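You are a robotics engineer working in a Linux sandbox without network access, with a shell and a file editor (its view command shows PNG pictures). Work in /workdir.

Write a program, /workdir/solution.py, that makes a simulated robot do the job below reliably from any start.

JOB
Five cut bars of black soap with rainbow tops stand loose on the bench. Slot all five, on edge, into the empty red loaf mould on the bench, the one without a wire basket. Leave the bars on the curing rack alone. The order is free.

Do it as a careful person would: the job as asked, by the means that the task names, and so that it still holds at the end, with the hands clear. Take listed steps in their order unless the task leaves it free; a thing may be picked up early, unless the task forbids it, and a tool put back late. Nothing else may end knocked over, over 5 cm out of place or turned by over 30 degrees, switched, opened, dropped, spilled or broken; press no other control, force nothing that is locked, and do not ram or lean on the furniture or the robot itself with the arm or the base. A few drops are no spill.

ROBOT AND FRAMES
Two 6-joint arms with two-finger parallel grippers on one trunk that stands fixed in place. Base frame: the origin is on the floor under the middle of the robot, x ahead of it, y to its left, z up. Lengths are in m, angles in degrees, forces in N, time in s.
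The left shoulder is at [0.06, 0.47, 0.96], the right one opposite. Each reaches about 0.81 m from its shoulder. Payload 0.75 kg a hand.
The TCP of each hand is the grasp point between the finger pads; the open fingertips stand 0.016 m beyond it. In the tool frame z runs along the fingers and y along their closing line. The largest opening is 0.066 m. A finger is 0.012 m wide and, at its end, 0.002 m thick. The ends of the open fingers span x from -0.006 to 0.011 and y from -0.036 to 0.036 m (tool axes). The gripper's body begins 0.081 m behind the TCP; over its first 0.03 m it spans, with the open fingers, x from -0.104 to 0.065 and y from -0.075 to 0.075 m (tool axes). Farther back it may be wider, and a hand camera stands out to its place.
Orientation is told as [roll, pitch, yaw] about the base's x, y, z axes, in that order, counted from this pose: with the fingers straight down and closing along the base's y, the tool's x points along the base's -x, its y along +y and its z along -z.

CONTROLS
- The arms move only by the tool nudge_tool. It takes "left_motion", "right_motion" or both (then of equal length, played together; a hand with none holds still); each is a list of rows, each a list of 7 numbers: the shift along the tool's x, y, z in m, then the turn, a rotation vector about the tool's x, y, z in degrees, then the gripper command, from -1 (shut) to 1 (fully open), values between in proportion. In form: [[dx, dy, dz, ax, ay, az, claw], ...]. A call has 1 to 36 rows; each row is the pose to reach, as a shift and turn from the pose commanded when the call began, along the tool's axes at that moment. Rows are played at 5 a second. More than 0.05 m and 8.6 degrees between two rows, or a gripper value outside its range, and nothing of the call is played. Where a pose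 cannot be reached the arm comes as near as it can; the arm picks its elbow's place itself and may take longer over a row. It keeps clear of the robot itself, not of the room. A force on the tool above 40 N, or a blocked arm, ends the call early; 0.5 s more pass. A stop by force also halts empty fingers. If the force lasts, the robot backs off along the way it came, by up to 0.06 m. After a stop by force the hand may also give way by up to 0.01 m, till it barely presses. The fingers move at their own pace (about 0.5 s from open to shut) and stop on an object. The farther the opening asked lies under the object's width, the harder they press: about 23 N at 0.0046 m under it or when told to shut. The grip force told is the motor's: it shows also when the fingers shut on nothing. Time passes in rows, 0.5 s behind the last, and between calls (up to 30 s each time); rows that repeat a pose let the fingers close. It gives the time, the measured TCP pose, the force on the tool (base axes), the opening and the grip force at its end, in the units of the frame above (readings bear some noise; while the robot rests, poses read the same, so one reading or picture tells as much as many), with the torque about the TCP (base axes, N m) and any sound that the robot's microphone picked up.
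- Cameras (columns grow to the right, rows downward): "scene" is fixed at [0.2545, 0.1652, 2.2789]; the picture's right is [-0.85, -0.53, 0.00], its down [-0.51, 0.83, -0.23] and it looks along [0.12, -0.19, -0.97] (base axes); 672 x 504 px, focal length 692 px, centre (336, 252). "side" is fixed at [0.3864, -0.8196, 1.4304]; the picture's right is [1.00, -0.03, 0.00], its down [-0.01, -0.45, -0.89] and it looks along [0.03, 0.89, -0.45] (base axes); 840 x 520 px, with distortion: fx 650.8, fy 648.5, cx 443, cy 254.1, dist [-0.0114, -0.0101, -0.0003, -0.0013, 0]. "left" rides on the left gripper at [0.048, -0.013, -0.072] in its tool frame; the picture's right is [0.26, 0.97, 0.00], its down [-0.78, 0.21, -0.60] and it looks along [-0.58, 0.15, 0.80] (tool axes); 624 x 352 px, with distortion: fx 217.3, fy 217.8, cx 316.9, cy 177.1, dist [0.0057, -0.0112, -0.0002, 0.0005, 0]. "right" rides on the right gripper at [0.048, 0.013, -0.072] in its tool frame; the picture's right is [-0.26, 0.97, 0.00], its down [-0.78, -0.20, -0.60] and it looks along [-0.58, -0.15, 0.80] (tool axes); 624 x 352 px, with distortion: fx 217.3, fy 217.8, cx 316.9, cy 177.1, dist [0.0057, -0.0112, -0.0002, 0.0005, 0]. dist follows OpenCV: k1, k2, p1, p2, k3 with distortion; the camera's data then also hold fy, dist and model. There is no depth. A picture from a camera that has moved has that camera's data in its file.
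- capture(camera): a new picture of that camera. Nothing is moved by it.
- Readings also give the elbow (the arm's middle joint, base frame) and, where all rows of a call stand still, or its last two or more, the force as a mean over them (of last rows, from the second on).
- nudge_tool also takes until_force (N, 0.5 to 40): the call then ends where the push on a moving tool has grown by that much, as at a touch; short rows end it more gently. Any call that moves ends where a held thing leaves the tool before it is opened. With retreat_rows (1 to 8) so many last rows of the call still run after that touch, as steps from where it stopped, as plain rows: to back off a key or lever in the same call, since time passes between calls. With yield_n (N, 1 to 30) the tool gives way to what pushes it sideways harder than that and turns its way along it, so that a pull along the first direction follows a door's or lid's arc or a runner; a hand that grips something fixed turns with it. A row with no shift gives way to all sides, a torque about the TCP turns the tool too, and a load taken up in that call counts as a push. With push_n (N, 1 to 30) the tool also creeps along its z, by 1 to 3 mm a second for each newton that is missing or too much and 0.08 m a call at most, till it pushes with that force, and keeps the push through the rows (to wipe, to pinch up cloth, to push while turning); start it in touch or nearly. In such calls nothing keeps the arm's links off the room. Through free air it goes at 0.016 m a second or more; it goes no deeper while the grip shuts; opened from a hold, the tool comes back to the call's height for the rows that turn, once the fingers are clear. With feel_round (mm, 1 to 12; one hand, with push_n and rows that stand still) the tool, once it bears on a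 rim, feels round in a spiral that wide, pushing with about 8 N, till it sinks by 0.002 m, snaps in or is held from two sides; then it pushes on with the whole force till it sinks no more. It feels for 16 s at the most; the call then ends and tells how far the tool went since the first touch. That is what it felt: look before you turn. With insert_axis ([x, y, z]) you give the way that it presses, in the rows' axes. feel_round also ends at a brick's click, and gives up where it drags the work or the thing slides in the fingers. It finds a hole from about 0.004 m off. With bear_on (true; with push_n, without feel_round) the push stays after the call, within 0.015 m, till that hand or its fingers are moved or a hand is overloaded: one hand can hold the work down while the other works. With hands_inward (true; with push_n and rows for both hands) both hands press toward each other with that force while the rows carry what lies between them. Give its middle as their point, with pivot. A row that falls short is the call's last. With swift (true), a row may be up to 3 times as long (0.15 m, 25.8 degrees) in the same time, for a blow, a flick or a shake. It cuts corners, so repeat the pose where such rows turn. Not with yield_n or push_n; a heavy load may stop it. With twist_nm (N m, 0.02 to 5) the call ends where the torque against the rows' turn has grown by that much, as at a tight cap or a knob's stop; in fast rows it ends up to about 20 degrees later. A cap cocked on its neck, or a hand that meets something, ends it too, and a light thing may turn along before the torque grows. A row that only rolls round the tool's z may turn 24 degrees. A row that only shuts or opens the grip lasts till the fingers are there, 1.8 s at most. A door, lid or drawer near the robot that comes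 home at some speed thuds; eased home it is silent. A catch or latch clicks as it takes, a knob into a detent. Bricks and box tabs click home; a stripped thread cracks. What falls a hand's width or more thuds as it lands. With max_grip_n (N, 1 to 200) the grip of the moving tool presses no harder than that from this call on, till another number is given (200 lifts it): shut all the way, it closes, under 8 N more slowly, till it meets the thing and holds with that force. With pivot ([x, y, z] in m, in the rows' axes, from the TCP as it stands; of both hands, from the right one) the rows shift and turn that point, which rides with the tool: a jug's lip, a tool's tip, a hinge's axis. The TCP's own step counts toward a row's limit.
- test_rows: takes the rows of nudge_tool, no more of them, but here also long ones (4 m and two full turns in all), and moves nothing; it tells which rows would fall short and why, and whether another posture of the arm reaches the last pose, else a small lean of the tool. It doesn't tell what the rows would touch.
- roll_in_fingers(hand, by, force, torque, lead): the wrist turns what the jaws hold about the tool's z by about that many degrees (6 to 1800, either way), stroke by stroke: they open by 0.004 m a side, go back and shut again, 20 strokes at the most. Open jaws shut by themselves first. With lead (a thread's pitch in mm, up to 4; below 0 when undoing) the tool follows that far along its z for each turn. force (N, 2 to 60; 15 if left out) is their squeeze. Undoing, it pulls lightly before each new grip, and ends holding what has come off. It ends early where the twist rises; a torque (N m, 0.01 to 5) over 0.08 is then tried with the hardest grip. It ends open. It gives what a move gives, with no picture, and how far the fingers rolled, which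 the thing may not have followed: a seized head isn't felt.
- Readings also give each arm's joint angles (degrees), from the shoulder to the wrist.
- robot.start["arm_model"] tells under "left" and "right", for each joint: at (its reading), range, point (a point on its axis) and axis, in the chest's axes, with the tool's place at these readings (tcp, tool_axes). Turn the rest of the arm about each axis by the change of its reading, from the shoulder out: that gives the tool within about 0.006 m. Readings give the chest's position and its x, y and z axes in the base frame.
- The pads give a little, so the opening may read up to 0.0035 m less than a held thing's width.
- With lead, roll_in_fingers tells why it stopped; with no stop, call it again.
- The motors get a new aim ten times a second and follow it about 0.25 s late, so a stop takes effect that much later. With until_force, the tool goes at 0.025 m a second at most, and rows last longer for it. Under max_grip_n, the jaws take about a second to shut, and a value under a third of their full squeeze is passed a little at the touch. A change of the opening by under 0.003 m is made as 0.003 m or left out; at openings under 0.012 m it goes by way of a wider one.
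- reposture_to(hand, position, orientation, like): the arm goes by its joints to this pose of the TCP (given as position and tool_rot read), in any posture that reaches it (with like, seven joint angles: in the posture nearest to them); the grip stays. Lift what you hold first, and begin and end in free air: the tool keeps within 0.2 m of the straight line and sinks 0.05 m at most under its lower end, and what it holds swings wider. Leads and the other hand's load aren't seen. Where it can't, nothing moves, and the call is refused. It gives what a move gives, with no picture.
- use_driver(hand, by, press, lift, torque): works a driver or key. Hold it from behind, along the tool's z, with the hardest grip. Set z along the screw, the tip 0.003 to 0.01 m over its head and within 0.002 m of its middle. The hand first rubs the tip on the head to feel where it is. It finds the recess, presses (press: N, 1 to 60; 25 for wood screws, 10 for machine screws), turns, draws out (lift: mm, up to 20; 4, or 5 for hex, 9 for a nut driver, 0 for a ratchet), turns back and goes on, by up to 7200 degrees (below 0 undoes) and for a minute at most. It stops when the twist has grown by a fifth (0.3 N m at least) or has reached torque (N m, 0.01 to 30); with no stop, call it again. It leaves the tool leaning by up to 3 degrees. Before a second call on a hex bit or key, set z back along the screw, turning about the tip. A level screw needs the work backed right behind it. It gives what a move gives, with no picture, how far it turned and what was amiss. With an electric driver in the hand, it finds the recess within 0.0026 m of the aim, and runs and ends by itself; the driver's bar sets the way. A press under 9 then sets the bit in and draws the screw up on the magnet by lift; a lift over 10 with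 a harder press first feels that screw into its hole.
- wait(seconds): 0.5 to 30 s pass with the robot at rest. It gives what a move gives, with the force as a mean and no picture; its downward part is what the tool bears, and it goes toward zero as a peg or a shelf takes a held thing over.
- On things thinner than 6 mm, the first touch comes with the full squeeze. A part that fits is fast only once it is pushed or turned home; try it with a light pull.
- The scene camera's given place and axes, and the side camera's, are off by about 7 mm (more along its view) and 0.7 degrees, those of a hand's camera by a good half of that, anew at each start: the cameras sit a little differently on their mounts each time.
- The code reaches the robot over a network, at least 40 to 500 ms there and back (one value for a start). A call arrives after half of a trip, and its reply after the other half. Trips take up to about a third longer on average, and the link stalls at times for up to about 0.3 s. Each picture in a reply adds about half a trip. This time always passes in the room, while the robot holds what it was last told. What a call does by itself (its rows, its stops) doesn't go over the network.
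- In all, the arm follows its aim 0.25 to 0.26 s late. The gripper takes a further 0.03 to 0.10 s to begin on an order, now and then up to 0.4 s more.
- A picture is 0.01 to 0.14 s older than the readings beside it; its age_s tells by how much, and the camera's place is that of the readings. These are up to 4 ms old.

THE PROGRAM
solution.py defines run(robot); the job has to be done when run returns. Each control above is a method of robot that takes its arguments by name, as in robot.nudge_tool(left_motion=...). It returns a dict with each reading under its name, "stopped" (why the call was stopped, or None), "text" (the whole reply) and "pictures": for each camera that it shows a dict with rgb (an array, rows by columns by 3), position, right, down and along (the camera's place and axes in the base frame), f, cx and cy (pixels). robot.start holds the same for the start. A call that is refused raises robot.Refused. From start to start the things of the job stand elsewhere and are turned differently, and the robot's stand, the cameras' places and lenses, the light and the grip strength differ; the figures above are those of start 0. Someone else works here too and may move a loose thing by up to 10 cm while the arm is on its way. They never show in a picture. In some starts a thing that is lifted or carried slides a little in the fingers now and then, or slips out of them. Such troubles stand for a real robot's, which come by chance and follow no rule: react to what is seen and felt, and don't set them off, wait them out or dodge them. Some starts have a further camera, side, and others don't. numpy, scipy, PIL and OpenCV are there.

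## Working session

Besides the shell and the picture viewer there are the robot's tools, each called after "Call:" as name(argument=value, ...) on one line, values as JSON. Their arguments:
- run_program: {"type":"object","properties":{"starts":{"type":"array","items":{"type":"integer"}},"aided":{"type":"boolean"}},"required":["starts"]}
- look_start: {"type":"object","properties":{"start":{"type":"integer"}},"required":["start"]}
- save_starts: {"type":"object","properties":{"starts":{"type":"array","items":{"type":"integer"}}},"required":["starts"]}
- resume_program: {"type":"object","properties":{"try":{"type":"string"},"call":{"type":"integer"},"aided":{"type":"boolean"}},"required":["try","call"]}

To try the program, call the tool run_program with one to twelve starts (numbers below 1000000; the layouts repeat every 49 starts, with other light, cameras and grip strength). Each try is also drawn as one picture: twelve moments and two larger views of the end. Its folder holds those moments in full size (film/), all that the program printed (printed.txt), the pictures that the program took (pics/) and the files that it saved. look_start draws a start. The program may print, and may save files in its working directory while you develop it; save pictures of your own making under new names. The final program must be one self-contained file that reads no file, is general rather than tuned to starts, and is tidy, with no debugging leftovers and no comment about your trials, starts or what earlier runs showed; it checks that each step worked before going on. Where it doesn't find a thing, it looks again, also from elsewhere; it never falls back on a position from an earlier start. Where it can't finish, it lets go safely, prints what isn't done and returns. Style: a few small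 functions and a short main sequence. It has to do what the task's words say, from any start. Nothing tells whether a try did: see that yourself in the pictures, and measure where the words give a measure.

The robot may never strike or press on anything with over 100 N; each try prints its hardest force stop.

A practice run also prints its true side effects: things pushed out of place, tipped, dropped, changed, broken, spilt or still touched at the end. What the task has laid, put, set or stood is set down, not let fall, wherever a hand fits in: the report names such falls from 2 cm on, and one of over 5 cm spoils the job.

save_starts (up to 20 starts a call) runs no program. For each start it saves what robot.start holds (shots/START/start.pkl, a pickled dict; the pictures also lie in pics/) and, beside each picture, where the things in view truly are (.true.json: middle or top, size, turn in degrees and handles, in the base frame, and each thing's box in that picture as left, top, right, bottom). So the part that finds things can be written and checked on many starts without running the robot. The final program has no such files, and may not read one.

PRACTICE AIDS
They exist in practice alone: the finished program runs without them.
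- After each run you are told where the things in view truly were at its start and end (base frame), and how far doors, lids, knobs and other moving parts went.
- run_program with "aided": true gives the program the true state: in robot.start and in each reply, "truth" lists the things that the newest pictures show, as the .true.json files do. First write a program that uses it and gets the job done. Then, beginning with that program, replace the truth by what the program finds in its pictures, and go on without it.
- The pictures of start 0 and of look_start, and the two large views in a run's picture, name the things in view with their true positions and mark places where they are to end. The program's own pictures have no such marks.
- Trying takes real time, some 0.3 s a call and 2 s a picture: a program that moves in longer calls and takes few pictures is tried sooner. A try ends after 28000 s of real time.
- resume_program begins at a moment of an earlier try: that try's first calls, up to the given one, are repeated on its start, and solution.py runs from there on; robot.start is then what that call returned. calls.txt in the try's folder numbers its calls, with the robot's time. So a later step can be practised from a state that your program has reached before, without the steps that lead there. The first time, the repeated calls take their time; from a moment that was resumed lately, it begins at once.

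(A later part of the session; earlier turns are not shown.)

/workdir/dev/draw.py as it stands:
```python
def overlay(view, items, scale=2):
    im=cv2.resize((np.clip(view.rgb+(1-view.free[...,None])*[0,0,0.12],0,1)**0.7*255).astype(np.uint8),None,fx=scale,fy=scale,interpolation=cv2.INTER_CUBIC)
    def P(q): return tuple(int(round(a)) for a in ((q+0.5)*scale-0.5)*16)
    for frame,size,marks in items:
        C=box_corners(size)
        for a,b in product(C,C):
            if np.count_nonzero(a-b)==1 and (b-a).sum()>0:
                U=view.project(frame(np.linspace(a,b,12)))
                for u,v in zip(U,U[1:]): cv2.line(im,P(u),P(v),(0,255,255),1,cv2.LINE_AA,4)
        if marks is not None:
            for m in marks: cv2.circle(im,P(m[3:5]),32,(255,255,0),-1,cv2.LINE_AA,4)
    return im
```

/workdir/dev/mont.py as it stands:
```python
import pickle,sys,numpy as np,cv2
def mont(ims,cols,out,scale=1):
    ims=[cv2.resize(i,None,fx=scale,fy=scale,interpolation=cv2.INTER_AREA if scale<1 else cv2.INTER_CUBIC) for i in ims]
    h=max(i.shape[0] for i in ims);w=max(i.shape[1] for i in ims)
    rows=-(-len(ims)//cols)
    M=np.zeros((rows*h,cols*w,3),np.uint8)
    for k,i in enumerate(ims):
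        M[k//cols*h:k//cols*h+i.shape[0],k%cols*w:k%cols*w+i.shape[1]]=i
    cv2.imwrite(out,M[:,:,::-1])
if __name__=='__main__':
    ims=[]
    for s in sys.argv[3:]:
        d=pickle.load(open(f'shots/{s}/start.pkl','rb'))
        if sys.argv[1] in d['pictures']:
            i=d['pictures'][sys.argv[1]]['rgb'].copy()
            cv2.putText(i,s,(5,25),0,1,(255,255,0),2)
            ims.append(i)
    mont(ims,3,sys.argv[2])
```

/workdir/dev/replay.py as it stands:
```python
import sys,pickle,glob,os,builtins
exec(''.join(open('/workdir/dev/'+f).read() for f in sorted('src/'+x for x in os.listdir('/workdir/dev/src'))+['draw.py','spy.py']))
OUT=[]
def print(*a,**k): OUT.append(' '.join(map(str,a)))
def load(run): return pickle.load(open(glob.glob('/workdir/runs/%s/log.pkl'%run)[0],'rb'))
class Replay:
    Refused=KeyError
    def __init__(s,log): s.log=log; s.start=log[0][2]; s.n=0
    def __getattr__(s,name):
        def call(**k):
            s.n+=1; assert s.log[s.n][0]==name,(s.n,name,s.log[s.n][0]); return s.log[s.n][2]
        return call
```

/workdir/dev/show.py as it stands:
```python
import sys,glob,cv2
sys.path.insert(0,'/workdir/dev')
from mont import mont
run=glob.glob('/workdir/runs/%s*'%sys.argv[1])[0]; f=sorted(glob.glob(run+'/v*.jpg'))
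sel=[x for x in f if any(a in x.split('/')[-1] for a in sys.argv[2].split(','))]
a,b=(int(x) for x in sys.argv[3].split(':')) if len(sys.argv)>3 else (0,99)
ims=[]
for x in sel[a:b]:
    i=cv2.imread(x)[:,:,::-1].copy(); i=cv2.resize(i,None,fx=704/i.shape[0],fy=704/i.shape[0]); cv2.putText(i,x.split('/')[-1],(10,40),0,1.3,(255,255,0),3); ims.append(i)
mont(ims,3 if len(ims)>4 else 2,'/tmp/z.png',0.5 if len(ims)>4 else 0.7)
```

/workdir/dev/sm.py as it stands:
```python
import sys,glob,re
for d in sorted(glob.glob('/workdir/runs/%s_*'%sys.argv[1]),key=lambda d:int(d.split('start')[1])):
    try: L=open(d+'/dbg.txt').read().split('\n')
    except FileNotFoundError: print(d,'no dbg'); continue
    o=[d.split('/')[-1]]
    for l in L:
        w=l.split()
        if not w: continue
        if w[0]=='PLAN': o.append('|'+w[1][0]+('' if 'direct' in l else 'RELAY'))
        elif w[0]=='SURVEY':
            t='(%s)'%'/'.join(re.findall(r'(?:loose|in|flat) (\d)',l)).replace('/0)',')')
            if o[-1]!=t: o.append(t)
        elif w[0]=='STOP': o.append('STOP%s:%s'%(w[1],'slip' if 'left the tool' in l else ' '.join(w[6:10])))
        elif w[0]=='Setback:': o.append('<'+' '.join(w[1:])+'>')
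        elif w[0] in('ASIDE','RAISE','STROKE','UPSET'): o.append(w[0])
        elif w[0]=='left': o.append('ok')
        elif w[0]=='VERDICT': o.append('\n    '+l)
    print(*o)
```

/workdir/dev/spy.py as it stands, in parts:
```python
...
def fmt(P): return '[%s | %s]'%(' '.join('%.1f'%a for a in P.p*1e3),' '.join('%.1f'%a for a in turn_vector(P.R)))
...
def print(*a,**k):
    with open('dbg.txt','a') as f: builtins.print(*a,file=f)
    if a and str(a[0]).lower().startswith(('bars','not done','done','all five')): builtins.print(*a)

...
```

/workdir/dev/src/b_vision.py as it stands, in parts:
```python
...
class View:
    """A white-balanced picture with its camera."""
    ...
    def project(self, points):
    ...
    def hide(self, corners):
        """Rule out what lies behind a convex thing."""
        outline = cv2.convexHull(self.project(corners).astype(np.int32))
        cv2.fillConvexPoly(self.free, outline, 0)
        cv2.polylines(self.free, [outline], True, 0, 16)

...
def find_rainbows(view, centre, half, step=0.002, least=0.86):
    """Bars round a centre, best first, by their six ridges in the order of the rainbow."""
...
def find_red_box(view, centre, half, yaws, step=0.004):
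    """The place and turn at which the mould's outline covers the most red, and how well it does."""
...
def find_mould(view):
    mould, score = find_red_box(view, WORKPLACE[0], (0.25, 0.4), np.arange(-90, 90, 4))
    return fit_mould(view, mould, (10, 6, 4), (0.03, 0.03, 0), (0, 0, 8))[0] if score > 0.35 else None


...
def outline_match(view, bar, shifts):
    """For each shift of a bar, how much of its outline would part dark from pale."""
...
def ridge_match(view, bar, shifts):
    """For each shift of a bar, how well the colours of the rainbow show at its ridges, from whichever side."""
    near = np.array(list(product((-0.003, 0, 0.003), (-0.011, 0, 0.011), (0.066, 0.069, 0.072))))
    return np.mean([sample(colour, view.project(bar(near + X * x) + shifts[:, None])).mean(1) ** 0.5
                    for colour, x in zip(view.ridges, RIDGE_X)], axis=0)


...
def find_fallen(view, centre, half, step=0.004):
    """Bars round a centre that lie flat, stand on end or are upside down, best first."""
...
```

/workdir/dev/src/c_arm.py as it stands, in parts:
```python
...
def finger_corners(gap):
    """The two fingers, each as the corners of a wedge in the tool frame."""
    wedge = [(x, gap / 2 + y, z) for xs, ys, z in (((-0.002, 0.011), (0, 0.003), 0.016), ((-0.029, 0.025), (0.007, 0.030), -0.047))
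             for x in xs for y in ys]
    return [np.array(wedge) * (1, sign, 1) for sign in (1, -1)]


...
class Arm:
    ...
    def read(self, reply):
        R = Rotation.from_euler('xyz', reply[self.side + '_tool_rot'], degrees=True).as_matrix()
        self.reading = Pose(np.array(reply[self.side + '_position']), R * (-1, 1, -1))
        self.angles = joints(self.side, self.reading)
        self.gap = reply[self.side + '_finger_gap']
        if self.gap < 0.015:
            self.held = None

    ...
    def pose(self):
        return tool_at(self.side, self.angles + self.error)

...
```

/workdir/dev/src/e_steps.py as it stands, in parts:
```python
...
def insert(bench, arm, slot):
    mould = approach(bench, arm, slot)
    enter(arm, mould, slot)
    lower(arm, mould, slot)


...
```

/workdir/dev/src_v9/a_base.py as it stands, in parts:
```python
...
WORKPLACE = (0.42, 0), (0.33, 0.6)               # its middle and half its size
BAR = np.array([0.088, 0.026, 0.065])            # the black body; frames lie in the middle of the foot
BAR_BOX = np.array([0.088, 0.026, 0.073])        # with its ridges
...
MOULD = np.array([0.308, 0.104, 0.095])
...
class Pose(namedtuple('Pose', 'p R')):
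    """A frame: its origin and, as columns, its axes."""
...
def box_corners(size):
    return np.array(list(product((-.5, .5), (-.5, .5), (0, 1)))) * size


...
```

```bash
cd /workdir/dev; python3 sm.py 047 | cut -c1-600; cut -c1-200 ../runs/047_start153/dbg.txt | tail -32
```

```text
047_start149 (5/0/0) |r ok (4/1/0) |r ok (3/2/0) |r ok (2/3/0) |l ok (1/4/0) |l ok (0/5/0) 
    VERDICT in-47/0/0 in-93/0/0 in0/0/0 in46/0/0 in95/0/0 mould moved [ 0. -3.] -1.0
047_start151 (5/0/0) |l <the bar does not show in the fingers> <the bar does not show in the fingers> <the bar does not show in the fingers> ASIDE (5/0/0) |r <the bar has caught on the rim> <the slot is out of reach with this grip> <the slot is out of reach with this grip> ASIDE (5/0/0) |l ok (4/1/0) |l ok (3/2/0) |r ok (2/3/0) |r ok (1/4/0) |r ok (0/5/0) 
    VERDICT in-46/0/0 in-96/0/0 in0/0/0 in47/0/0 in93/0/0 mould moved [-2.  9.] 1.0
047_start153 (5/0/0) |l <a bar is not where it was> (5/0/0) |l <a bar is not where it was> (5/0/0) |l <a bar is not where it was> (5/0/0) |l <a bar is not where it was> (5/0/0) |l <a bar is not where it was> (5/0/0) |l <a bar is not where it was> (5/0/0) |l <a bar is not where it was> (5/0/0) |l <a bar is not where it was> (5/0/0) 
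    VERDICT OUT[0.304, -0.145, 0.936]/0 OUT[0.314, -0.259, 0.936]/0 OUT[0.314, 0.175, 0.936]/0 OUT[0.34, 0.265, 0.936]/0 OUT[0.394, -0.119, 0.936]/0 mould moved [0. 0.] 0.0
047_start158 (5/0/0) |l STOP42:slip <the bar has slipped out> (5/0/0) |r ok (4/1/0) |r ok (3/2/0) |r <the bar has slipped out> STOP120:slip (3/2/0) |r ok (2/3/0) |l ok (1/4/0) |l STOP205:slip <the bar has slipped out> <the bar has slipped out> (0/4/0) 
    VERDICT OUT[0.454, 0.128, 0.913]/90 in-47/0/0 in-9/0/0 in26/0/0 in63/0/0 mould moved [ 0. -1.] -1.0
047_start160 (5/0/0) |l ok (4/1/0) |l ok (3/2/0) |r STOP104:slip <the bar has slipped out> (2/2/1) |r ok (1/3/1) |r ok (0/4/1) RAISE (1/4/0) |r ok (0/5/0) 
    VERDICT in-46/0/0 in-92/0/0 in1/0/0 in44/0/0 in95/0/0 mould moved [1. 0.] 0.0
047_start161 (5/0/0) |l ok (4/1/0) |l ok (3/2/0) |l ok (2/3/0) |r ok (1/4/0) |r ok (0/5/0) 
    VERDICT in-46/0/0 in-92/0/0 in1/0/0 in46/0/0 in95/0/0 mould moved [0. 0.] 0.0
047_start162 (5/0/0) |r ok (4/1/0) |r ok (3/2/0) |r ok (2/3/0) |l ok (1/4/0) |l ok (0/5/0) 
    VERDICT in-10/0/0 in-43/0/0 in-93/0/0 in27/0/0 in53/0/0 mould moved [ 0. -1.] 0.0
047_start166 (5/0/0) |l ok (4/1/0) |l ok (3/2/0) |r ok (2/3/0) |r ok (1/4/0) |r ok (0/5/0) 
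    VERDICT in-14/0/0 in-40/0/0 in11/0/0 in46/0/0 in96/0/0 mould moved [0. 2.] -1.0
047_start167 (5/0/0) |r ok (4/1/0) |r ok (3/2/0) |r ok (2/3/0) |l ok (1/4/0) |l ok (0/5/0) 
    VERDICT in-2/0/0 in-49/0/0 in-93/0/0 in48/0/0 in95/0/0 mould moved [ 0. -6.] -2.0
047_start169 (5/0/0) |r ok (4/1/0) |r ok (3/2/0) |l ok (2/3/0) |l ok (1/4/0) |r <the bar has jammed between the walls> ok (0/5/0) 
    VERDICT in-48/0/0 in-90/0/0 in0/0/0 in100/0/0 in45/0/0 mould moved [1. 0.] 0.0
047_start171 (5/0/0) |r ok (4/1/0) |r <the bar has jammed between the walls> ok (3/2/0) |r ok (2/3/0) |l ok (1/4/0) |l ok (0/5/0) 
    VERDICT in-46/0/0 in-96/0/0 in1/0/0 in44/0/0 in90/0/0 mould moved [1. 0.] 0.0
047_start175 (5/0/0) |l ok (4/1/0) |l ok (3/2/0) |r ok (2/3/0) |r ok (1/4/0) |r ok (0/5/0) 
    VERDICT in-48/0/0 in-95/0/0 in0/0/0 in46/0/0 in94/0/0 mould moved [-3.  1.] 1.0
   cal 0 140 [1.0 0.4 -1.2 | -0.1 -0.1 -0.1]
   cal 1 192 [1.6 -0.8 0.0 | 0.1 -0.1 -0.1]
   cal 1 168 [0.8 1.2 -1.2 | 0.5 -0.3 -0.0]
   cal 1 169 [-1.5 1.4 -1.6 | 0.7 -0.1 0.2]
   errors [[-0.4, 0.4, -0.4, 1.7, 2.1, -0.9], [1.3, 0.2, -0.3, -1.1, -0.1, 1.5]] mould [0.401 0.03 ] -2.0 rms [0.5 0.4 0.4 0.4 0.6 0.8]
SURVEY call 29 loose 5 in 0 flat 0 at []
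 PLAN left bar [0.365 0.267] grip [-12.5 0.0 60.0 | 0.0 32.0 0.0] gap 0.055 slot [ 0.025  0.061 14.     0.036] direct
Setback: a bar is not where it was
SURVEY call 36 loose 5 in 0 flat 0 at []
 PLAN left bar [0.366 0.267] grip [-12.5 0.0 60.0 | 0.0 32.0 0.0] gap 0.055 slot [ 0.025  0.061 14.     0.036] direct
Setback: a bar is not where it was
SURVEY call 43 loose 5 in 0 flat 0 at []
 PLAN left bar [0.365 0.267] grip [-12.5 0.0 60.0 | 0.0 32.0 0.0] gap 0.055 slot [ 0.025  0.061 14.     0.036] direct
Setback: a bar is not where it was
SURVEY call 50 loose 5 in 0 flat 0 at []
 PLAN left bar [0.365 0.267] grip [-12.5 0.0 60.0 | 0.0 32.0 0.0] gap 0.055 slot [ 0.025  0.061 14.     0.036] direct
Setback: a bar is not where it was
SURVEY call 57 loose 5 in 0 flat 0 at []
 PLAN left bar [0.366 0.267] grip [-12.5 0.0 60.0 | 0.0 32.0 0.0] gap 0.055 slot [ 0.025  0.061 14.     0.036] direct
Setback: a bar is not where it was
SURVEY call 64 loose 5 in 0 flat 0 at []
 PLAN left bar [0.365 0.267] grip [-12.5 0.0 60.0 | 0.0 32.0 0.0] gap 0.055 slot [ 0.025  0.061 14.     0.036] direct
Setback: a bar is not where it was
SURVEY call 71 loose 5 in 0 flat 0 at []
 PLAN left bar [0.365 0.267] grip [-12.5 0.0 60.0 | 0.0 32.0 0.0] gap 0.055 slot [ 0.025  0.061 14.     0.036] direct
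Setback: a bar is not where it was
SURVEY call 78 loose 5 in 0 flat 0 at []
 PLAN left bar [0.366 0.267] grip [-12.5 0.0 60.0 | 0.0 32.0 0.0] gap 0.055 slot [ 0.025  0.061 14.     0.036] direct
Setback: a bar is not where it was
SURVEY call 85 loose 5 in 0 flat 0 at []
Not done: 5 of the bars not seen on edge in the mould.
VERDICT OUT[0.304, -0.145, 0.936]/0 OUT[0.314, -0.259, 0.936]/0 OUT[0.314, 0.175, 0.936]/0 OUT[0.34, 0.265, 0.936]/0 OUT[0.394, -0.119, 0.936]/0 mould moved [0. 0.] 0.0
```

```bash
cd /workdir/dev; ls ../runs/047_start153 | grep -c jpg; head -3 ../runs/047_start153/dbg.txt | cut -c1-200;  python3 - <<'E'
import glob,cv2,sys
sys.path.insert(0,'.')
from mont import mont
f=sorted(glob.glob('/workdir/runs/047_start153/v*.jpg'))
s=[x for x in f if 'scene' in x][-1]; h=[x for x in f if 'hover' in x][-1]
a=cv2.imread(s)[:,:,::-1]; b=cv2.imread(h)[:,:,::-1]
import numpy as np
b=cv2.resize(b,None,fx=a.shape[1]/b.shape[1],fy=a.shape[1]/b.shape[1])
cv2.imwrite('/tmp/z.png',np.vstack([a[100:800],b])[:,:,::-1])
E
```

```text
37
SURVEY call 7 loose 5 in 0 flat 0 at []
   fingers left [-4.3 -4.0 -2.5 | -0.1 0.1 0.2] 48
   fingers right [-0.5 -0.2 0.4 | 0.0 0.0 -0.1] 48
```

View /tmp/z.png

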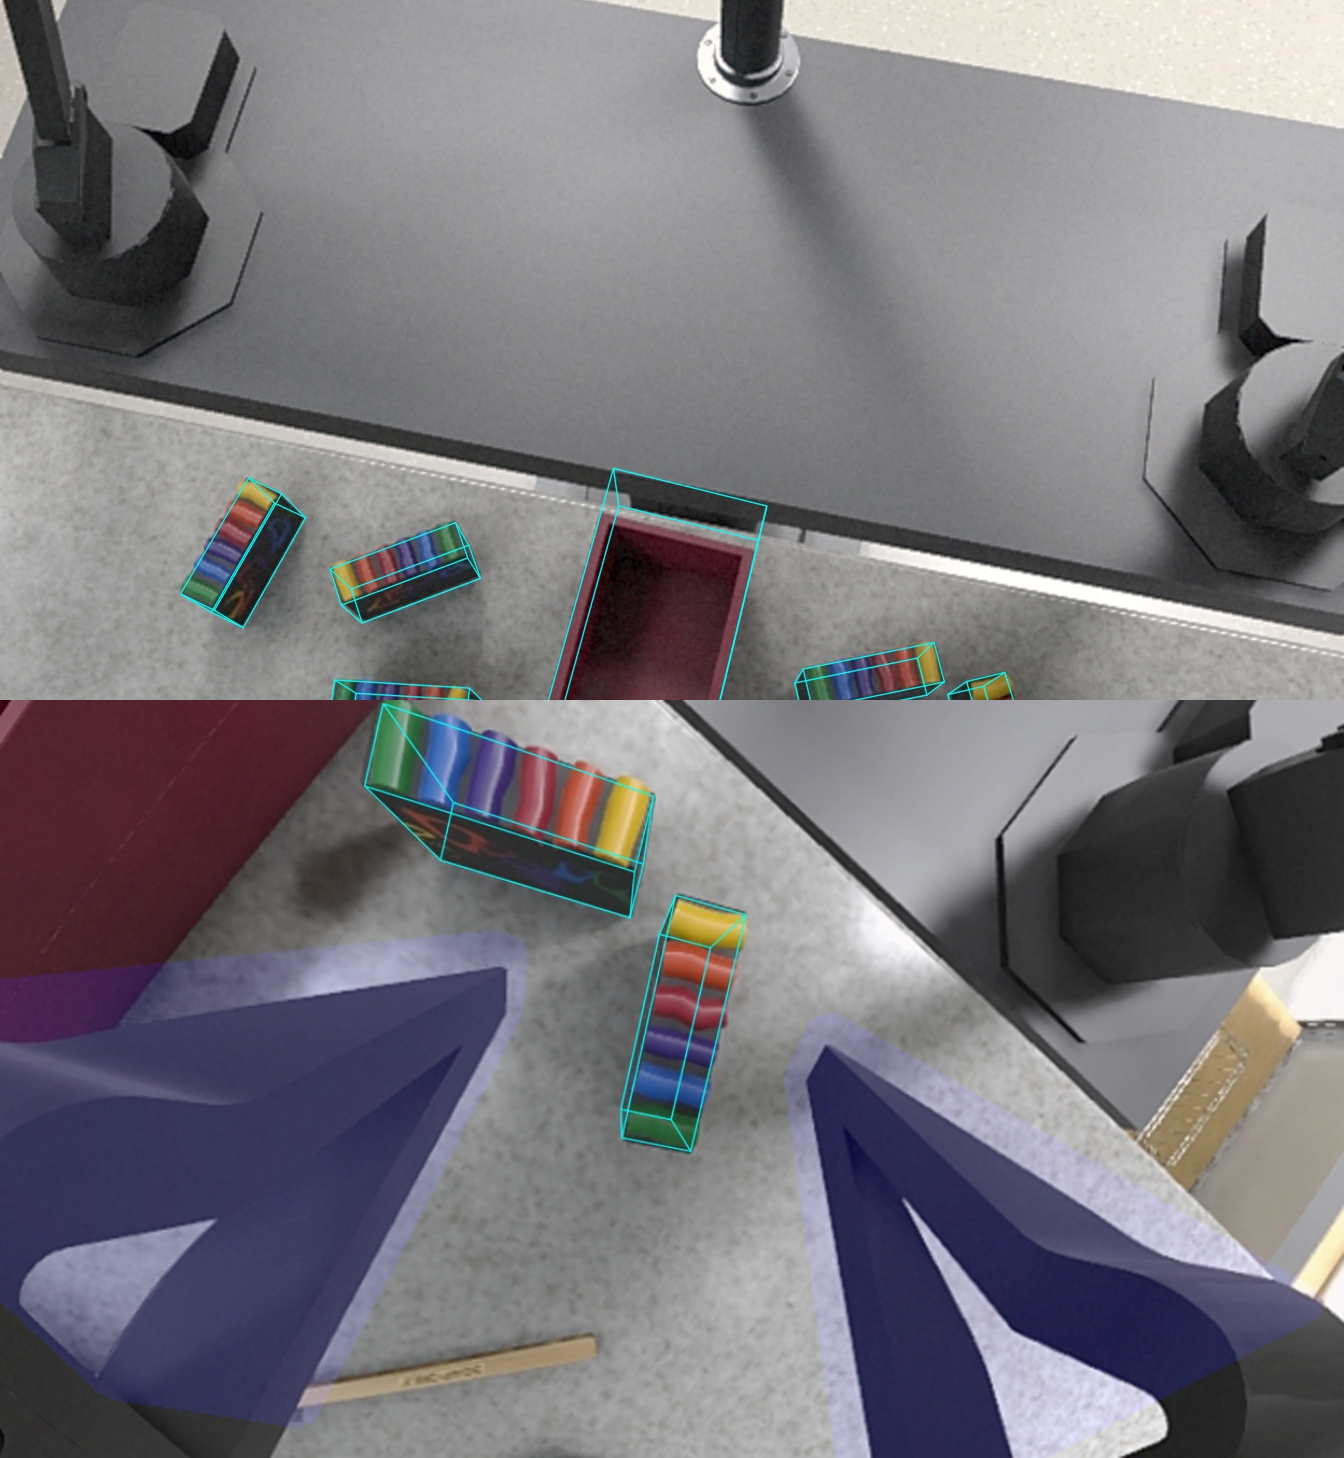

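```bash
cd /workdir/dev; python3 - <<'E'
import glob,cv2
f=sorted(glob.glob('/workdir/runs/047_start153/v*.jpg'))
s=[x for x in f if 'scene' in x][-1]
a=cv2.imread(s); print(a.shape)
g=sorted(glob.glob('/workdir/runs/047_start158/v*scene.jpg'))
print(g[-9:])
cv2.imwrite('/tmp/z.png',a[450:])
E
python3 show.py 047_start158 scene -7:99; cp /tmp/z.png /tmp/z2.png; python3 -c "
import glob,cv2
s=sorted(glob.glob('/workdir/runs/047_start153/v*scene.jpg'))[-1]
cv2.imwrite('/tmp/z.png',cv2.imread(s)[450:])"
```

```text
(1008, 1344, 3)
['/workdir/runs/047_start158/v047_scene.jpg', '/workdir/runs/047_start158/v053_scene.jpg', '/workdir/runs/047_start158/v057_scene.jpg', '/workdir/runs/047_start158/v058_scene.jpg', '/workdir/runs/047_start158/v059_scene.jpg', '/workdir/runs/047_start158/v060_scene.jpg', '/workdir/runs/047_start158/v061_scene.jpg', '/workdir/runs/047_start158/v062_scene.jpg', '/workdir/runs/047_start158/v063_scene.jpg']
```

View /tmp/z.png

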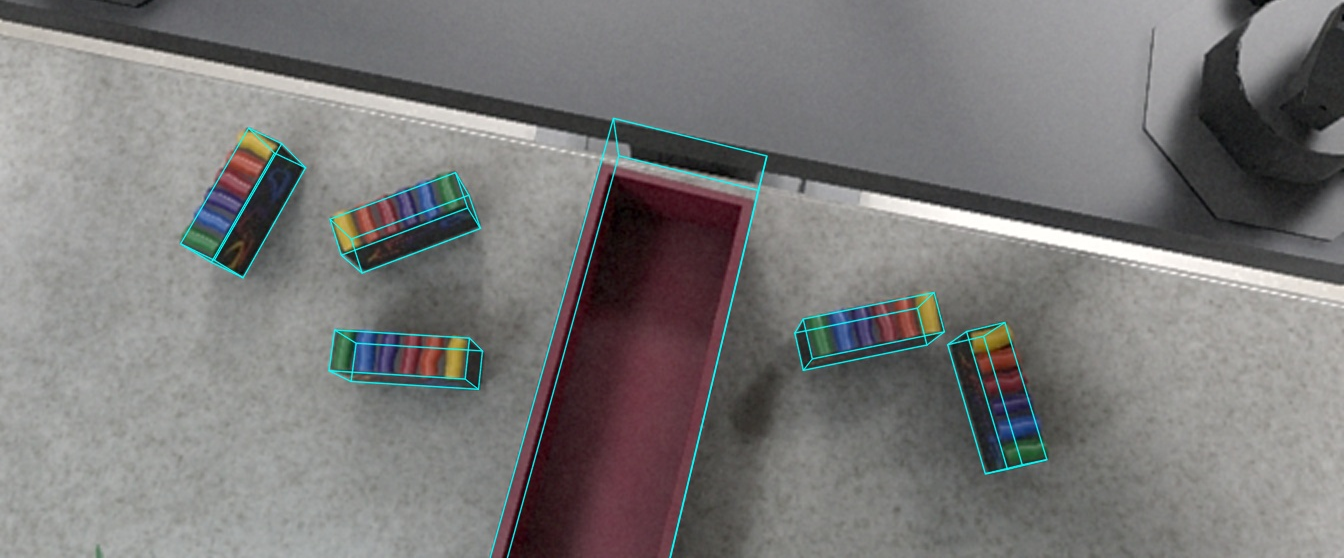

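View /tmp/z2.png

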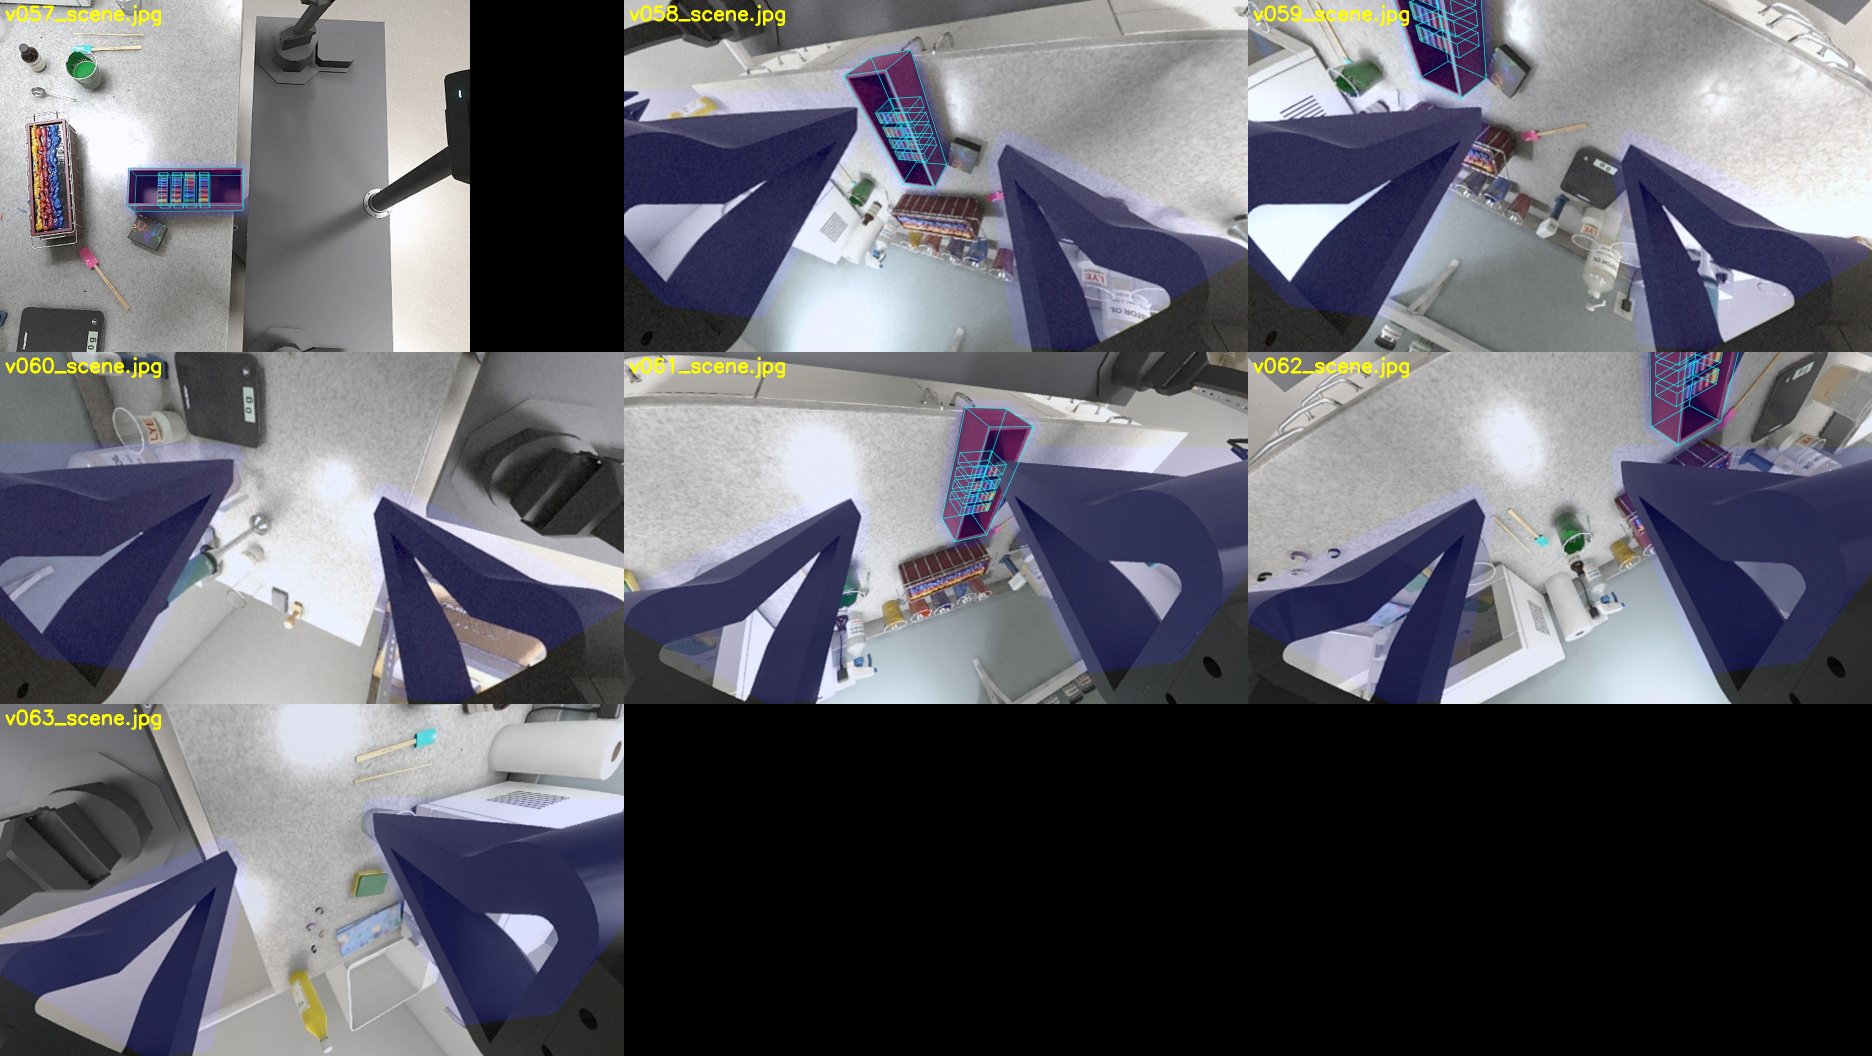

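```bash
cd /workdir/dev; cat > t_153.py <<'E'
exec(open('/workdir/dev/replay.py').read())
P=builtins.print
L=load('047_start153'); r=[r for n,k,r in L if n=='capture' and k['camera']=='scene'][0]
v=View(r['pictures']['scene']); m,s=find_red_box(v, WORKPLACE[0], (0.25, 0.4), np.arange(-90, 90, 4)); P(fmt(m),s); P(fmt(find_mould(v)))
P([np.round(b.p,3) for b in find_rainbows(v,*WORKPLACE)])
a=np.hstack([v.rgb[250:,200:450],np.dstack([v.red[250:,200:450]]*3),np.dstack([(np.clip(v.rgb.min(2) / 0.15 - 1, 0, 1) * (1 - v.red))[250:,200:450]]*3)])
cv2.imwrite('/tmp/z.png',cv2.resize((a.clip(0,1)*255).astype(np.uint8)[:,:,::-1],None,fx=2,fy=2))
L=load('047_start158'); i=[i for i,(n,k,r) in enumerate(L) if n=='capture' and k['camera']=='scene'][-1]
v=View(L[i][2]['pictures']['scene']); m=find_mould(v); v.hide(m(box_corners(MOULD))); find_fallen(v,(0.2+0.16,0),(0.18,0.6))
for b,s in DBG: P(fmt(b),s,outline_match(v,b,np.zeros((1,3))),ridge_match(v,b,np.zeros((1,3))))
E
python3 t_153.py; cat t_fp.py; ls ../shots | wc -l
```

```text
[382.0 36.0 900.0 | 0.0 0.0 -2.0] 0.6168431
[382.0 35.6 900.0 | 0.0 0.0 -2.4]
[array([0.347, 0.273, 0.9  ]), array([0.321, 0.183, 0.9  ]), array([ 0.323, -0.252,  0.9  ]), array([ 0.313, -0.139,  0.9  ]), array([ 0.403, -0.113,  0.9  ])]
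[470.3 165.1 913.0 | -22.0 -115.5 115.5] 0.9658357 [0.42540017] [0.74759096]
[207.7 143.6 944.0 | -59.8 -74.8 -59.8] 0.7427941 [0.66254526] [0.04778775]
[207.2 335.3 944.0 | 68.7 -69.6 68.7] 0.56555635 [0.46393457] [0.02242772]
[211.5 -569.4 944.0 | 75.9 64.8 -75.9] 0.45121345 [0.45121345] [0.]
exec(open('/workdir/dev/replay.py').read())
import time
from multiprocessing import Pool
P=builtins.print
def kind(b): return 'UEF?'[int(np.argmax(abs(b.R[2,[2,0,1]])))] if b.R[2,2]>-0.5 else 'D'
def one(k):
    if isinstance(k,int): pic=pickle.load(open('/workdir/shots/%d/start.pkl'%k,'rb'))['pictures']['scene']; T=''
    else:
        r=[r for n,kk,r in load(k) if n=='capture' and kk['camera']=='scene'][-1]; pic=r['pictures']['scene']; T=[(t['centre'],t['yaw']) for t in r['truth'] if t['name'].startswith('bar') and t['tilt']>30]
    v=View(pic); m=find_mould(v); st=find_rainbows(v,*WORKPLACE); t0=time.time()
    if m: v.hide(m(box_corners(MOULD)))
    for b in st: v.hide(b(box_corners(BAR_BOX)))
    find_fallen(v,*WORKPLACE)
    return '%s n%d %.0fs '%(k,len(st),time.time()-t0)+' '.join('%.2f%s(%.2f %.2f %d)'%(sc,kind(b),*b(Z*.035)[:2],heading(b)) for b,sc in DBG[:4] if sc>0.95)+' '+str(T)
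for l in Pool(2).map(one,list(range(0,60))+['037_start%d'%k for k in (11,16,2,22,27,6)]+['034_start0']): 
    if '(' in l: P(l)
60
```

View /tmp/z.png

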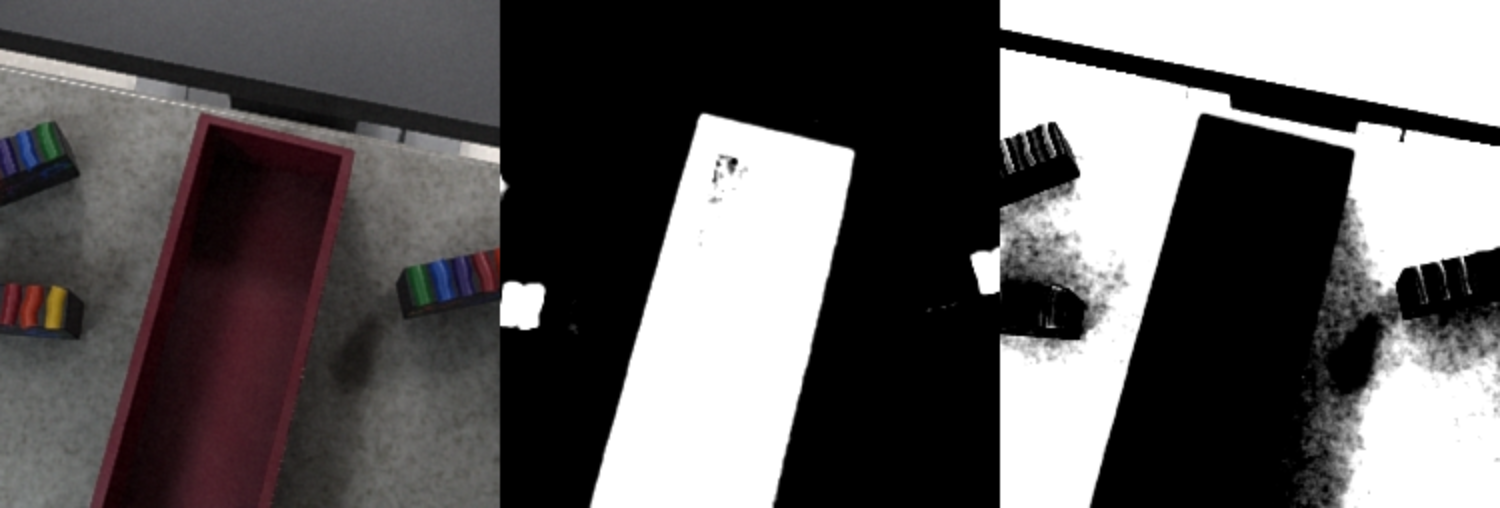

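```bash
cd /workdir/dev; cat > t_158.py <<'E'
exec(open('/workdir/dev/replay.py').read())
P=builtins.print
L=load('047_start158'); i=[i for i,(n,k,r) in enumerate(L) if n=='capture' and k['camera']=='scene'][-1]
P([t for t in L[i][2]['truth'] if t['name'].startswith(('bar','empty'))])
v=View(L[i][2]['pictures']['scene']); m=find_mould(v); P(fmt(m)); v.hide(m(box_corners(MOULD))); find_fallen(v,(0.2+0.16,0),(0.18,0.6))
im=overlay(v,[(DBG[0][0],BAR,None)],5); u=(v.project(DBG[0][0].p)*5).astype(int)
cv2.imwrite('/tmp/z.png',im[u[1]-350:u[1]+200,u[0]-300:u[0]+300,::-1])
E
python3 t_158.py | cut -c1-900
```

```text
[{'name': 'bar of rainbow soap', 'centre': [0.454, 0.128, 0.913], 'size': [0.088, 0.026, 0.073], 'yaw': 159.0, 'tilt': 90, 'foot_top_z': [0.9, 0.926]}, {'name': 'bar of rainbow soap', 'centre': [0.415, 0.014, 0.942], 'size': [0.088, 0.026, 0.073], 'yaw': -87.0, 'tilt': 0, 'foot_top_z': [0.906, 0.978]}, {'name': 'bar of rainbow soap', 'centre': [0.305, 0.007, 0.942], 'size': [0.088, 0.026, 0.073], 'yaw': -88.0, 'tilt': 0, 'foot_top_z': [0.906, 0.978]}, {'name': 'bar of rainbow soap', 'centre': [0.378, 0.012, 0.942], 'size': [0.088, 0.026, 0.073], 'yaw': -87.0, 'tilt': 0, 'foot_top_z': [0.906, 0.978]}, {'name': 'bar of rainbow soap', 'centre': [0.342, 0.01, 0.942], 'size': [0.088, 0.026, 0.073], 'yaw': 93.0, 'tilt': 0, 'foot_top_z': [0.906, 0.978]}]
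[351.4 11.0 900.0 | 0.0 0.0 2.9]
```

View /tmp/z.png

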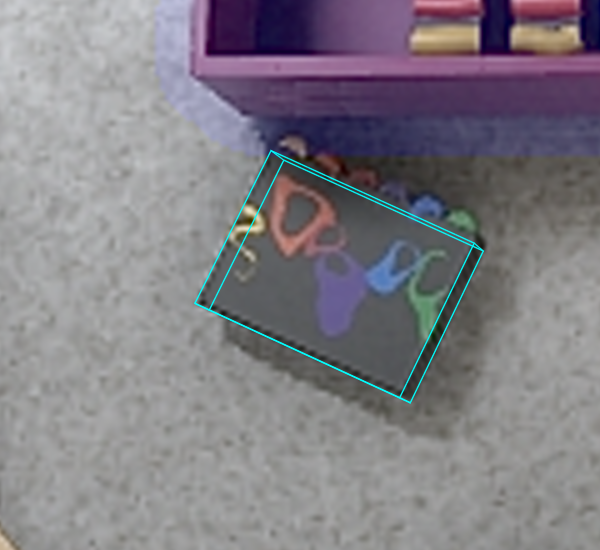

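```bash
cd /workdir/dev; cat > t_fp2.py <<'E'
exec(open('/workdir/dev/replay.py').read())
from multiprocessing import Pool
P=builtins.print
def one(run):
    out=[]; L=load(run); seen=set(); M=None; B=None; last=None
    for i,(n,k,r) in enumerate(L):
        M=([t for t in r.get('truth',[]) if t['name']=='empty loaf mould'] or [M])[0]
        if n!='capture' or 'truth' not in r: continue
        cam=k['camera']
        if cam=='scene':
            B=[t for t in r['truth'] if t['name'].startswith('bar of rain') and 0.85<t['centre'][2]<1]
            F=[t for t in B if t['tilt']>30]; key=tuple(tuple(np.round(t['centre'],2)) for t in F); fresh=key not in seen; seen.add(key); last=i
            if not fresh: continue
        else:
            q=r[cam+'_joint angles']
            if not(last and fresh and F and i-last<30 and abs(q[1]+20)<3 and abs(q[3]-70)<3): continue
        v=View(r['pictures'][cam]); m=(find_mould(v) if cam=='scene' else None) or pose(np.array(M['centre'])*(1,1,0)+Z*.9,Z*M['yaw'])
        off=m.p-np.array(M['centre'])*(1,1,0)-Z*.9
        if cam!='scene':
            R=Rotation.from_euler('xyz', r[cam+'_tool_rot'], degrees=True).as_matrix(); T=Pose(np.array(r[cam+'_position']),R*(-1,1,-1))
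            for c in finger_corners(0.066): v.hide(T(c))
        v.hide(m(box_corners(MOULD)))
        for t in B:
            if t['tilt']<30: v.hide(pose(np.array(t['centre'])*(1,1,0)+Z*.9+off,Z*t['yaw'])(box_corners(BAR_BOX)))
        front=min(t['centre'][0] for t in L[0][2]['truth'] if t['name'].startswith('bar of rain'))-0.045
        find_fallen(v,(front+0.16,0),(0.18,0.6))
        got=[]
        for b,s in DBG:
            d=min([np.linalg.norm(b(Z*.035)[:2]-off[:2]-t['centre'][:2]) for t in F],default=1)
            z=np.zeros((1,3)); out.append((run,i,cam,d,s,outline_match(v,b,z)[0],ridge_match(v,b,z)[0],b.R[2,2],b(Z*.035)[:2]))
        if cam=='scene':
            for t in F:
                if not any(np.linalg.norm(b(Z*.035)[:2]-off[:2]-t['centre'][:2])<0.03 for b,s in DBG): out.append((run,i,cam,0,0,0,0,0,np.array(t['centre'][:2])))
    return out
runs=[r.split('/')[-2] for r in glob.glob('/workdir/runs/04[1-7]_*/log.pkl')]
O=sum(Pool(2).map(one,runs),[]); pickle.dump(O,open('fp.pkl','wb'))
E
timeout 570 python3 t_fp2.py; cat > t_fp3.py <<'E'
import pickle,numpy as np
O=pickle.load(open('fp.pkl','rb'))
for scene in (1,0):
    S=[o for o in O if (o[2]=='scene')==scene]
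    print('TRUE',' '.join('%.2f(%.2f+%.2f)'%o[4:7] for o in sorted(S,key=lambda o:o[4]) if o[3]<0.035))
    F=[o for o in sorted(S,key=lambda o:-o[4]) if o[3]>=0.035]
    print('FALSE',len(F),' '.join('%.2f(%.2f+%.2f d%.2f)'%(*o[4:7],o[3]) for o in F[:16]))
    print('  max ridge',' '.join('%.2f(%.2f+%.2f d%.2f)'%(*o[4:7],o[3]) for o in sorted(F,key=lambda o:-o[6])[:8]))
E
python3 t_fp3.py
```

```text
multiprocessing.pool.RemoteTraceback: 
"""
Traceback (most recent call last):
  File "/workdir/dev/t_fp2.py", line 15, in one
    q=r[cam+'_joint angles']
      ~^^^^^^^^^^^^^^^^^^^^^
KeyError: 'left_joint angles'
"""

The above exception was the direct cause of the following exception:

Traceback (most recent call last):
  File "/workdir/dev/t_fp2.py", line 36, in <module>
    O=sum(Pool(2).map(one,runs),[]); pickle.dump(O,open('fp.pkl','wb'))
          ~~~~~~~~~~~^^^^^^^^^^
KeyError: 'left_joint angles'
Traceback (most recent call last):
  File "/workdir/dev/t_fp3.py", line 2, in <module>
    O=pickle.load(open('fp.pkl','rb'))
                  ~~~~^^^^^^^^^^^^^^^
FileNotFoundError: [Errno 2] No such file or directory: 'fp.pkl'
```

```bash
cd /workdir/dev; python3 - <<'E'
s=open('t_fp2.py').read()
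s=s.replace("B=None; last=None","B=None; last=None; S={}").replace("        M=([t for t","        S.update(r)\n        M=([t for t",1).replace("q=r[cam+","q=S[cam+").replace("r[cam+'_tool_rot']","S[cam+'_tool_rot']").replace("r[cam+'_position']","S[cam+'_position']")
open('t_fp2.py','w').write(s)
E
timeout 570 python3 t_fp2.py; python3 t_fp3.py
```

```text
multiprocessing.pool.RemoteTraceback: 
"""
Traceback (most recent call last):
  File "/workdir/dev/t_fp2.py", line 19, in one
    off=m.p-np.array(M['centre'])*(1,1,0)-Z*.9
                     ~^^^^^^^^^^
TypeError: 'NoneType' object is not subscriptable
"""

The above exception was the direct cause of the following exception:

Traceback (most recent call last):
  File "/workdir/dev/t_fp2.py", line 37, in <module>
    O=sum(Pool(2).map(one,runs),[]); pickle.dump(O,open('fp.pkl','wb'))
          ~~~~~~~~~~~^^^^^^^^^^
TypeError: 'NoneType' object is not subscriptable
Traceback (most recent call last):
  File "/workdir/dev/t_fp3.py", line 2, in <module>
    O=pickle.load(open('fp.pkl','rb'))
                  ~~~~^^^^^^^^^^^^^^^
FileNotFoundError: [Errno 2] No such file or directory: 'fp.pkl'
```

```bash
cd /workdir/dev; sed -i "s/if n!='capture' or 'truth' not in r: continue/if n!='capture' or 'truth' not in r or not M: continue/; s/if t\['name'\]=='empty loaf mould'\] or \[M\])\[0\]/if t['name']=='empty loaf mould'] or [dict(t) for t in r.get('truth',[]) if t['name']=='spare mould' and 'centre' in t] or [M])[0]/; s/front=min(t\['centre'\]\[0\] for t in L\[0\]\[2\]\['truth'\] if t\['name'\].startswith('bar of rain'))-0.045/front=min([t['centre'][0]-0.045 for t in L[0][2].get('truth',[]) if t['name'].startswith('bar of rain')]+[0.25])/" t_fp2.py; timeout 570 python3 t_fp2.py 2>&1 | tail -5; python3 t_fp3.py
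```

```text
TRUE 0.00(0.00+0.00) 0.00(0.00+0.00) 0.00(0.00+0.00) 0.68(0.52+0.14) 0.80(0.60+0.19) 0.97(0.43+0.75) 1.22(0.72+0.52) 1.26(0.94+0.28) 1.29(0.93+0.32) 1.29(0.92+0.34) 1.29(0.87+0.42) 1.30(0.86+0.43) 1.30(0.87+0.44) 1.31(0.86+0.44) 1.32(0.77+0.55) 1.32(0.77+0.55) 1.32(0.77+0.55) 1.35(0.96+0.39) 1.35(0.76+0.61) 1.36(0.80+0.55) 1.39(0.99+0.37) 1.41(0.93+0.53) 1.42(0.94+0.53) 1.43(0.83+0.67) 1.44(0.92+0.55) 1.44(0.95+0.47) 1.44(0.82+0.70) 1.44(0.83+0.70) 1.45(0.93+0.55) 1.45(0.83+0.70) 1.45(0.95+0.49) 1.45(0.82+0.71) 1.46(0.95+0.49) 1.46(0.99+0.47) 1.47(1.00+0.46) 1.47(1.00+0.48) 1.48(1.00+0.51) 1.48(1.00+0.51) 1.49(0.74+0.83) 1.49(0.84+0.65) 1.52(0.97+0.64) 1.53(0.90+0.60) 1.54(0.94+0.60) 1.63(0.76+0.87) 1.67(0.96+0.76) 1.70(0.79+0.90) 1.73(0.85+0.90) 1.74(0.84+0.91) 1.74(0.86+0.91) 1.74(0.98+0.87) 1.80(0.96+0.81) 1.81(0.90+0.83) 1.83(0.95+0.95)
FALSE 1326 1.77(0.75+1.00 d1.00) 1.70(0.70+1.00 d1.00) 1.65(0.65+1.00 d1.00) 1.56(0.58+0.99 d1.00) 1.42(0.42+1.00 d1.00) 1.39(0.40+1.00 d0.23) 1.39(0.40+0.99 d0.63) 1.38(0.40+0.99 d1.00) 1.36(0.40+0.99 d1.00) 1.36(0.37+0.91 d1.00) 1.35(0.44+0.91 d1.00) 1.34(0.44+0.90 d1.00) 1.34(0.44+0.90 d1.00) 1.34(0.44+0.90 d1.00) 1.34(0.44+0.90 d1.00) 1.34(0.44+0.90 d1.00)
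  max ridge 1.70(0.70+1.00 d1.00) 1.65(0.65+1.00 d1.00) 1.42(0.42+1.00 d1.00) 1.77(0.75+1.00 d1.00) 1.39(0.40+1.00 d0.23) 1.39(0.40+0.99 d0.63) 1.56(0.58+0.99 d1.00) 1.36(0.40+0.99 d1.00)
TRUE 
FALSE 0 
  max ridge 
```

```bash
cd /workdir/dev; cat > t_fp3.py <<'E'
import pickle,numpy as np
O=pickle.load(open('fp.pkl','rb'))
for o in O:
    if o[3]<0.035 and o[4]<1: print('T',o[0],o[1],np.round(o[4:8],2),np.round(o[8],2))
F=[o for o in sorted(O,key=lambda o:-o[4]) if o[3]>=0.035 and o[7]<0.5]
for o in F[:22]: print('F',o[0],o[1],np.round(o[3:8],2),np.round(o[8],2))
print(np.round(sorted([o[6] for o in F])[-25:],2))
E
python3 t_fp3.py; python3 -c "
import pickle
L=pickle.load(open('/workdir/runs/047_start158/log.pkl','rb'))
print([r['left_joint angles'] for n,k,r in L[-25:] if 'left_joint angles' in r][:5])"
```

```text
T 042_start2 428 [0.8  0.6  0.19 1.  ] [0.27 0.4 ]
T 045_start141 384 [0 0 0 0] [0.34 0.49]
T 047_start158 212 [ 0.97  0.43  0.75 -0.  ] [0.46 0.13]
T 041_start16 20 [0 0 0 0] [0.4  0.34]
T 041_start16 29 [0 0 0 0] [0.4  0.39]
T 045_start115 48 [0.68 0.52 0.14 1.  ] [0.44 0.1 ]
F 045_start141 7 [1.   1.36 0.37 0.91 0.  ] [0.38 0.31]
F 043_start8 9 [1.   1.34 0.44 0.9  0.  ] [ 0.25 -0.14]
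F 043_start8 9 [1.   1.34 0.44 0.9  0.  ] [ 0.25 -0.14]
F 043_start8 9 [1.   1.34 0.44 0.9  0.  ] [ 0.25 -0.14]
F 043_start8 9 [1.   1.34 0.44 0.9  0.  ] [ 0.25 -0.14]
F 043_start8 9 [1.   1.34 0.44 0.9  0.  ] [ 0.25 -0.14]
F 043_start8 9 [1.   1.34 0.44 0.9  0.  ] [ 0.25 -0.14]
F 043_start8 9 [1.   1.34 0.44 0.9  0.  ] [ 0.25 -0.14]
F 043_start8 9 [1.   1.34 0.44 0.9  0.  ] [ 0.25 -0.14]
F 043_start8 9 [1.   1.34 0.44 0.9  0.  ] [ 0.25 -0.14]
F 043_start8 9 [1.   1.34 0.44 0.9  0.  ] [ 0.25 -0.14]
F 043_start8 9 [1.   1.34 0.44 0.9  0.  ] [ 0.25 -0.14]
F 043_start8 9 [1.   1.33 0.44 0.88 0.  ] [ 0.25 -0.15]
F 043_start8 9 [1.   1.33 0.44 0.88 0.  ] [ 0.25 -0.15]
F 045_start116 9 [ 1.    1.3   0.33  0.98 -1.  ] [0.37 0.28]
F 043_start8 9 [1.   1.3  0.45 0.5  0.  ] [ 0.25 -0.16]
F 043_start8 9 [1.   1.3  0.45 0.5  0.  ] [ 0.25 -0.16]
F 043_start8 9 [1.   1.3  0.45 0.5  0.  ] [ 0.25 -0.16]
F 043_start8 9 [1.   1.3  0.45 0.5  0.  ] [ 0.25 -0.16]
F 047_start167 10 [ 1.    1.21  0.37  0.81 -1.  ] [0.39 0.29]
F 045_start124 6 [ 1.    1.19  0.35  0.82 -1.  ] [0.38 0.23]
F 047_start153 7 [1.   1.14 0.64 0.45 0.  ] [ 0.33 -0.25]
[0.8  0.8  0.8  0.8  0.8  0.8  0.81 0.82 0.86 0.88 0.88 0.9  0.9  0.9
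 0.9  0.9  0.9  0.9  0.9  0.9  0.9  0.9  0.9  0.91 0.98]
[[47.9, -29.0, 0.0, 119.6, -19.2, 59.9, -143.0], [50.6, -21.7, 0.0, 112.0, -12.3, 58.7, -61.5], [50.6, -21.7, 0.0, 112.1, -12.2, 58.6, -61.5], [54.4, -10.2, 0.0, 100.1, -0.5, 56.8, 68.0], [56.8, -3.6, 0.0, 93.1, 6.4, 55.3, 146.4]]
```

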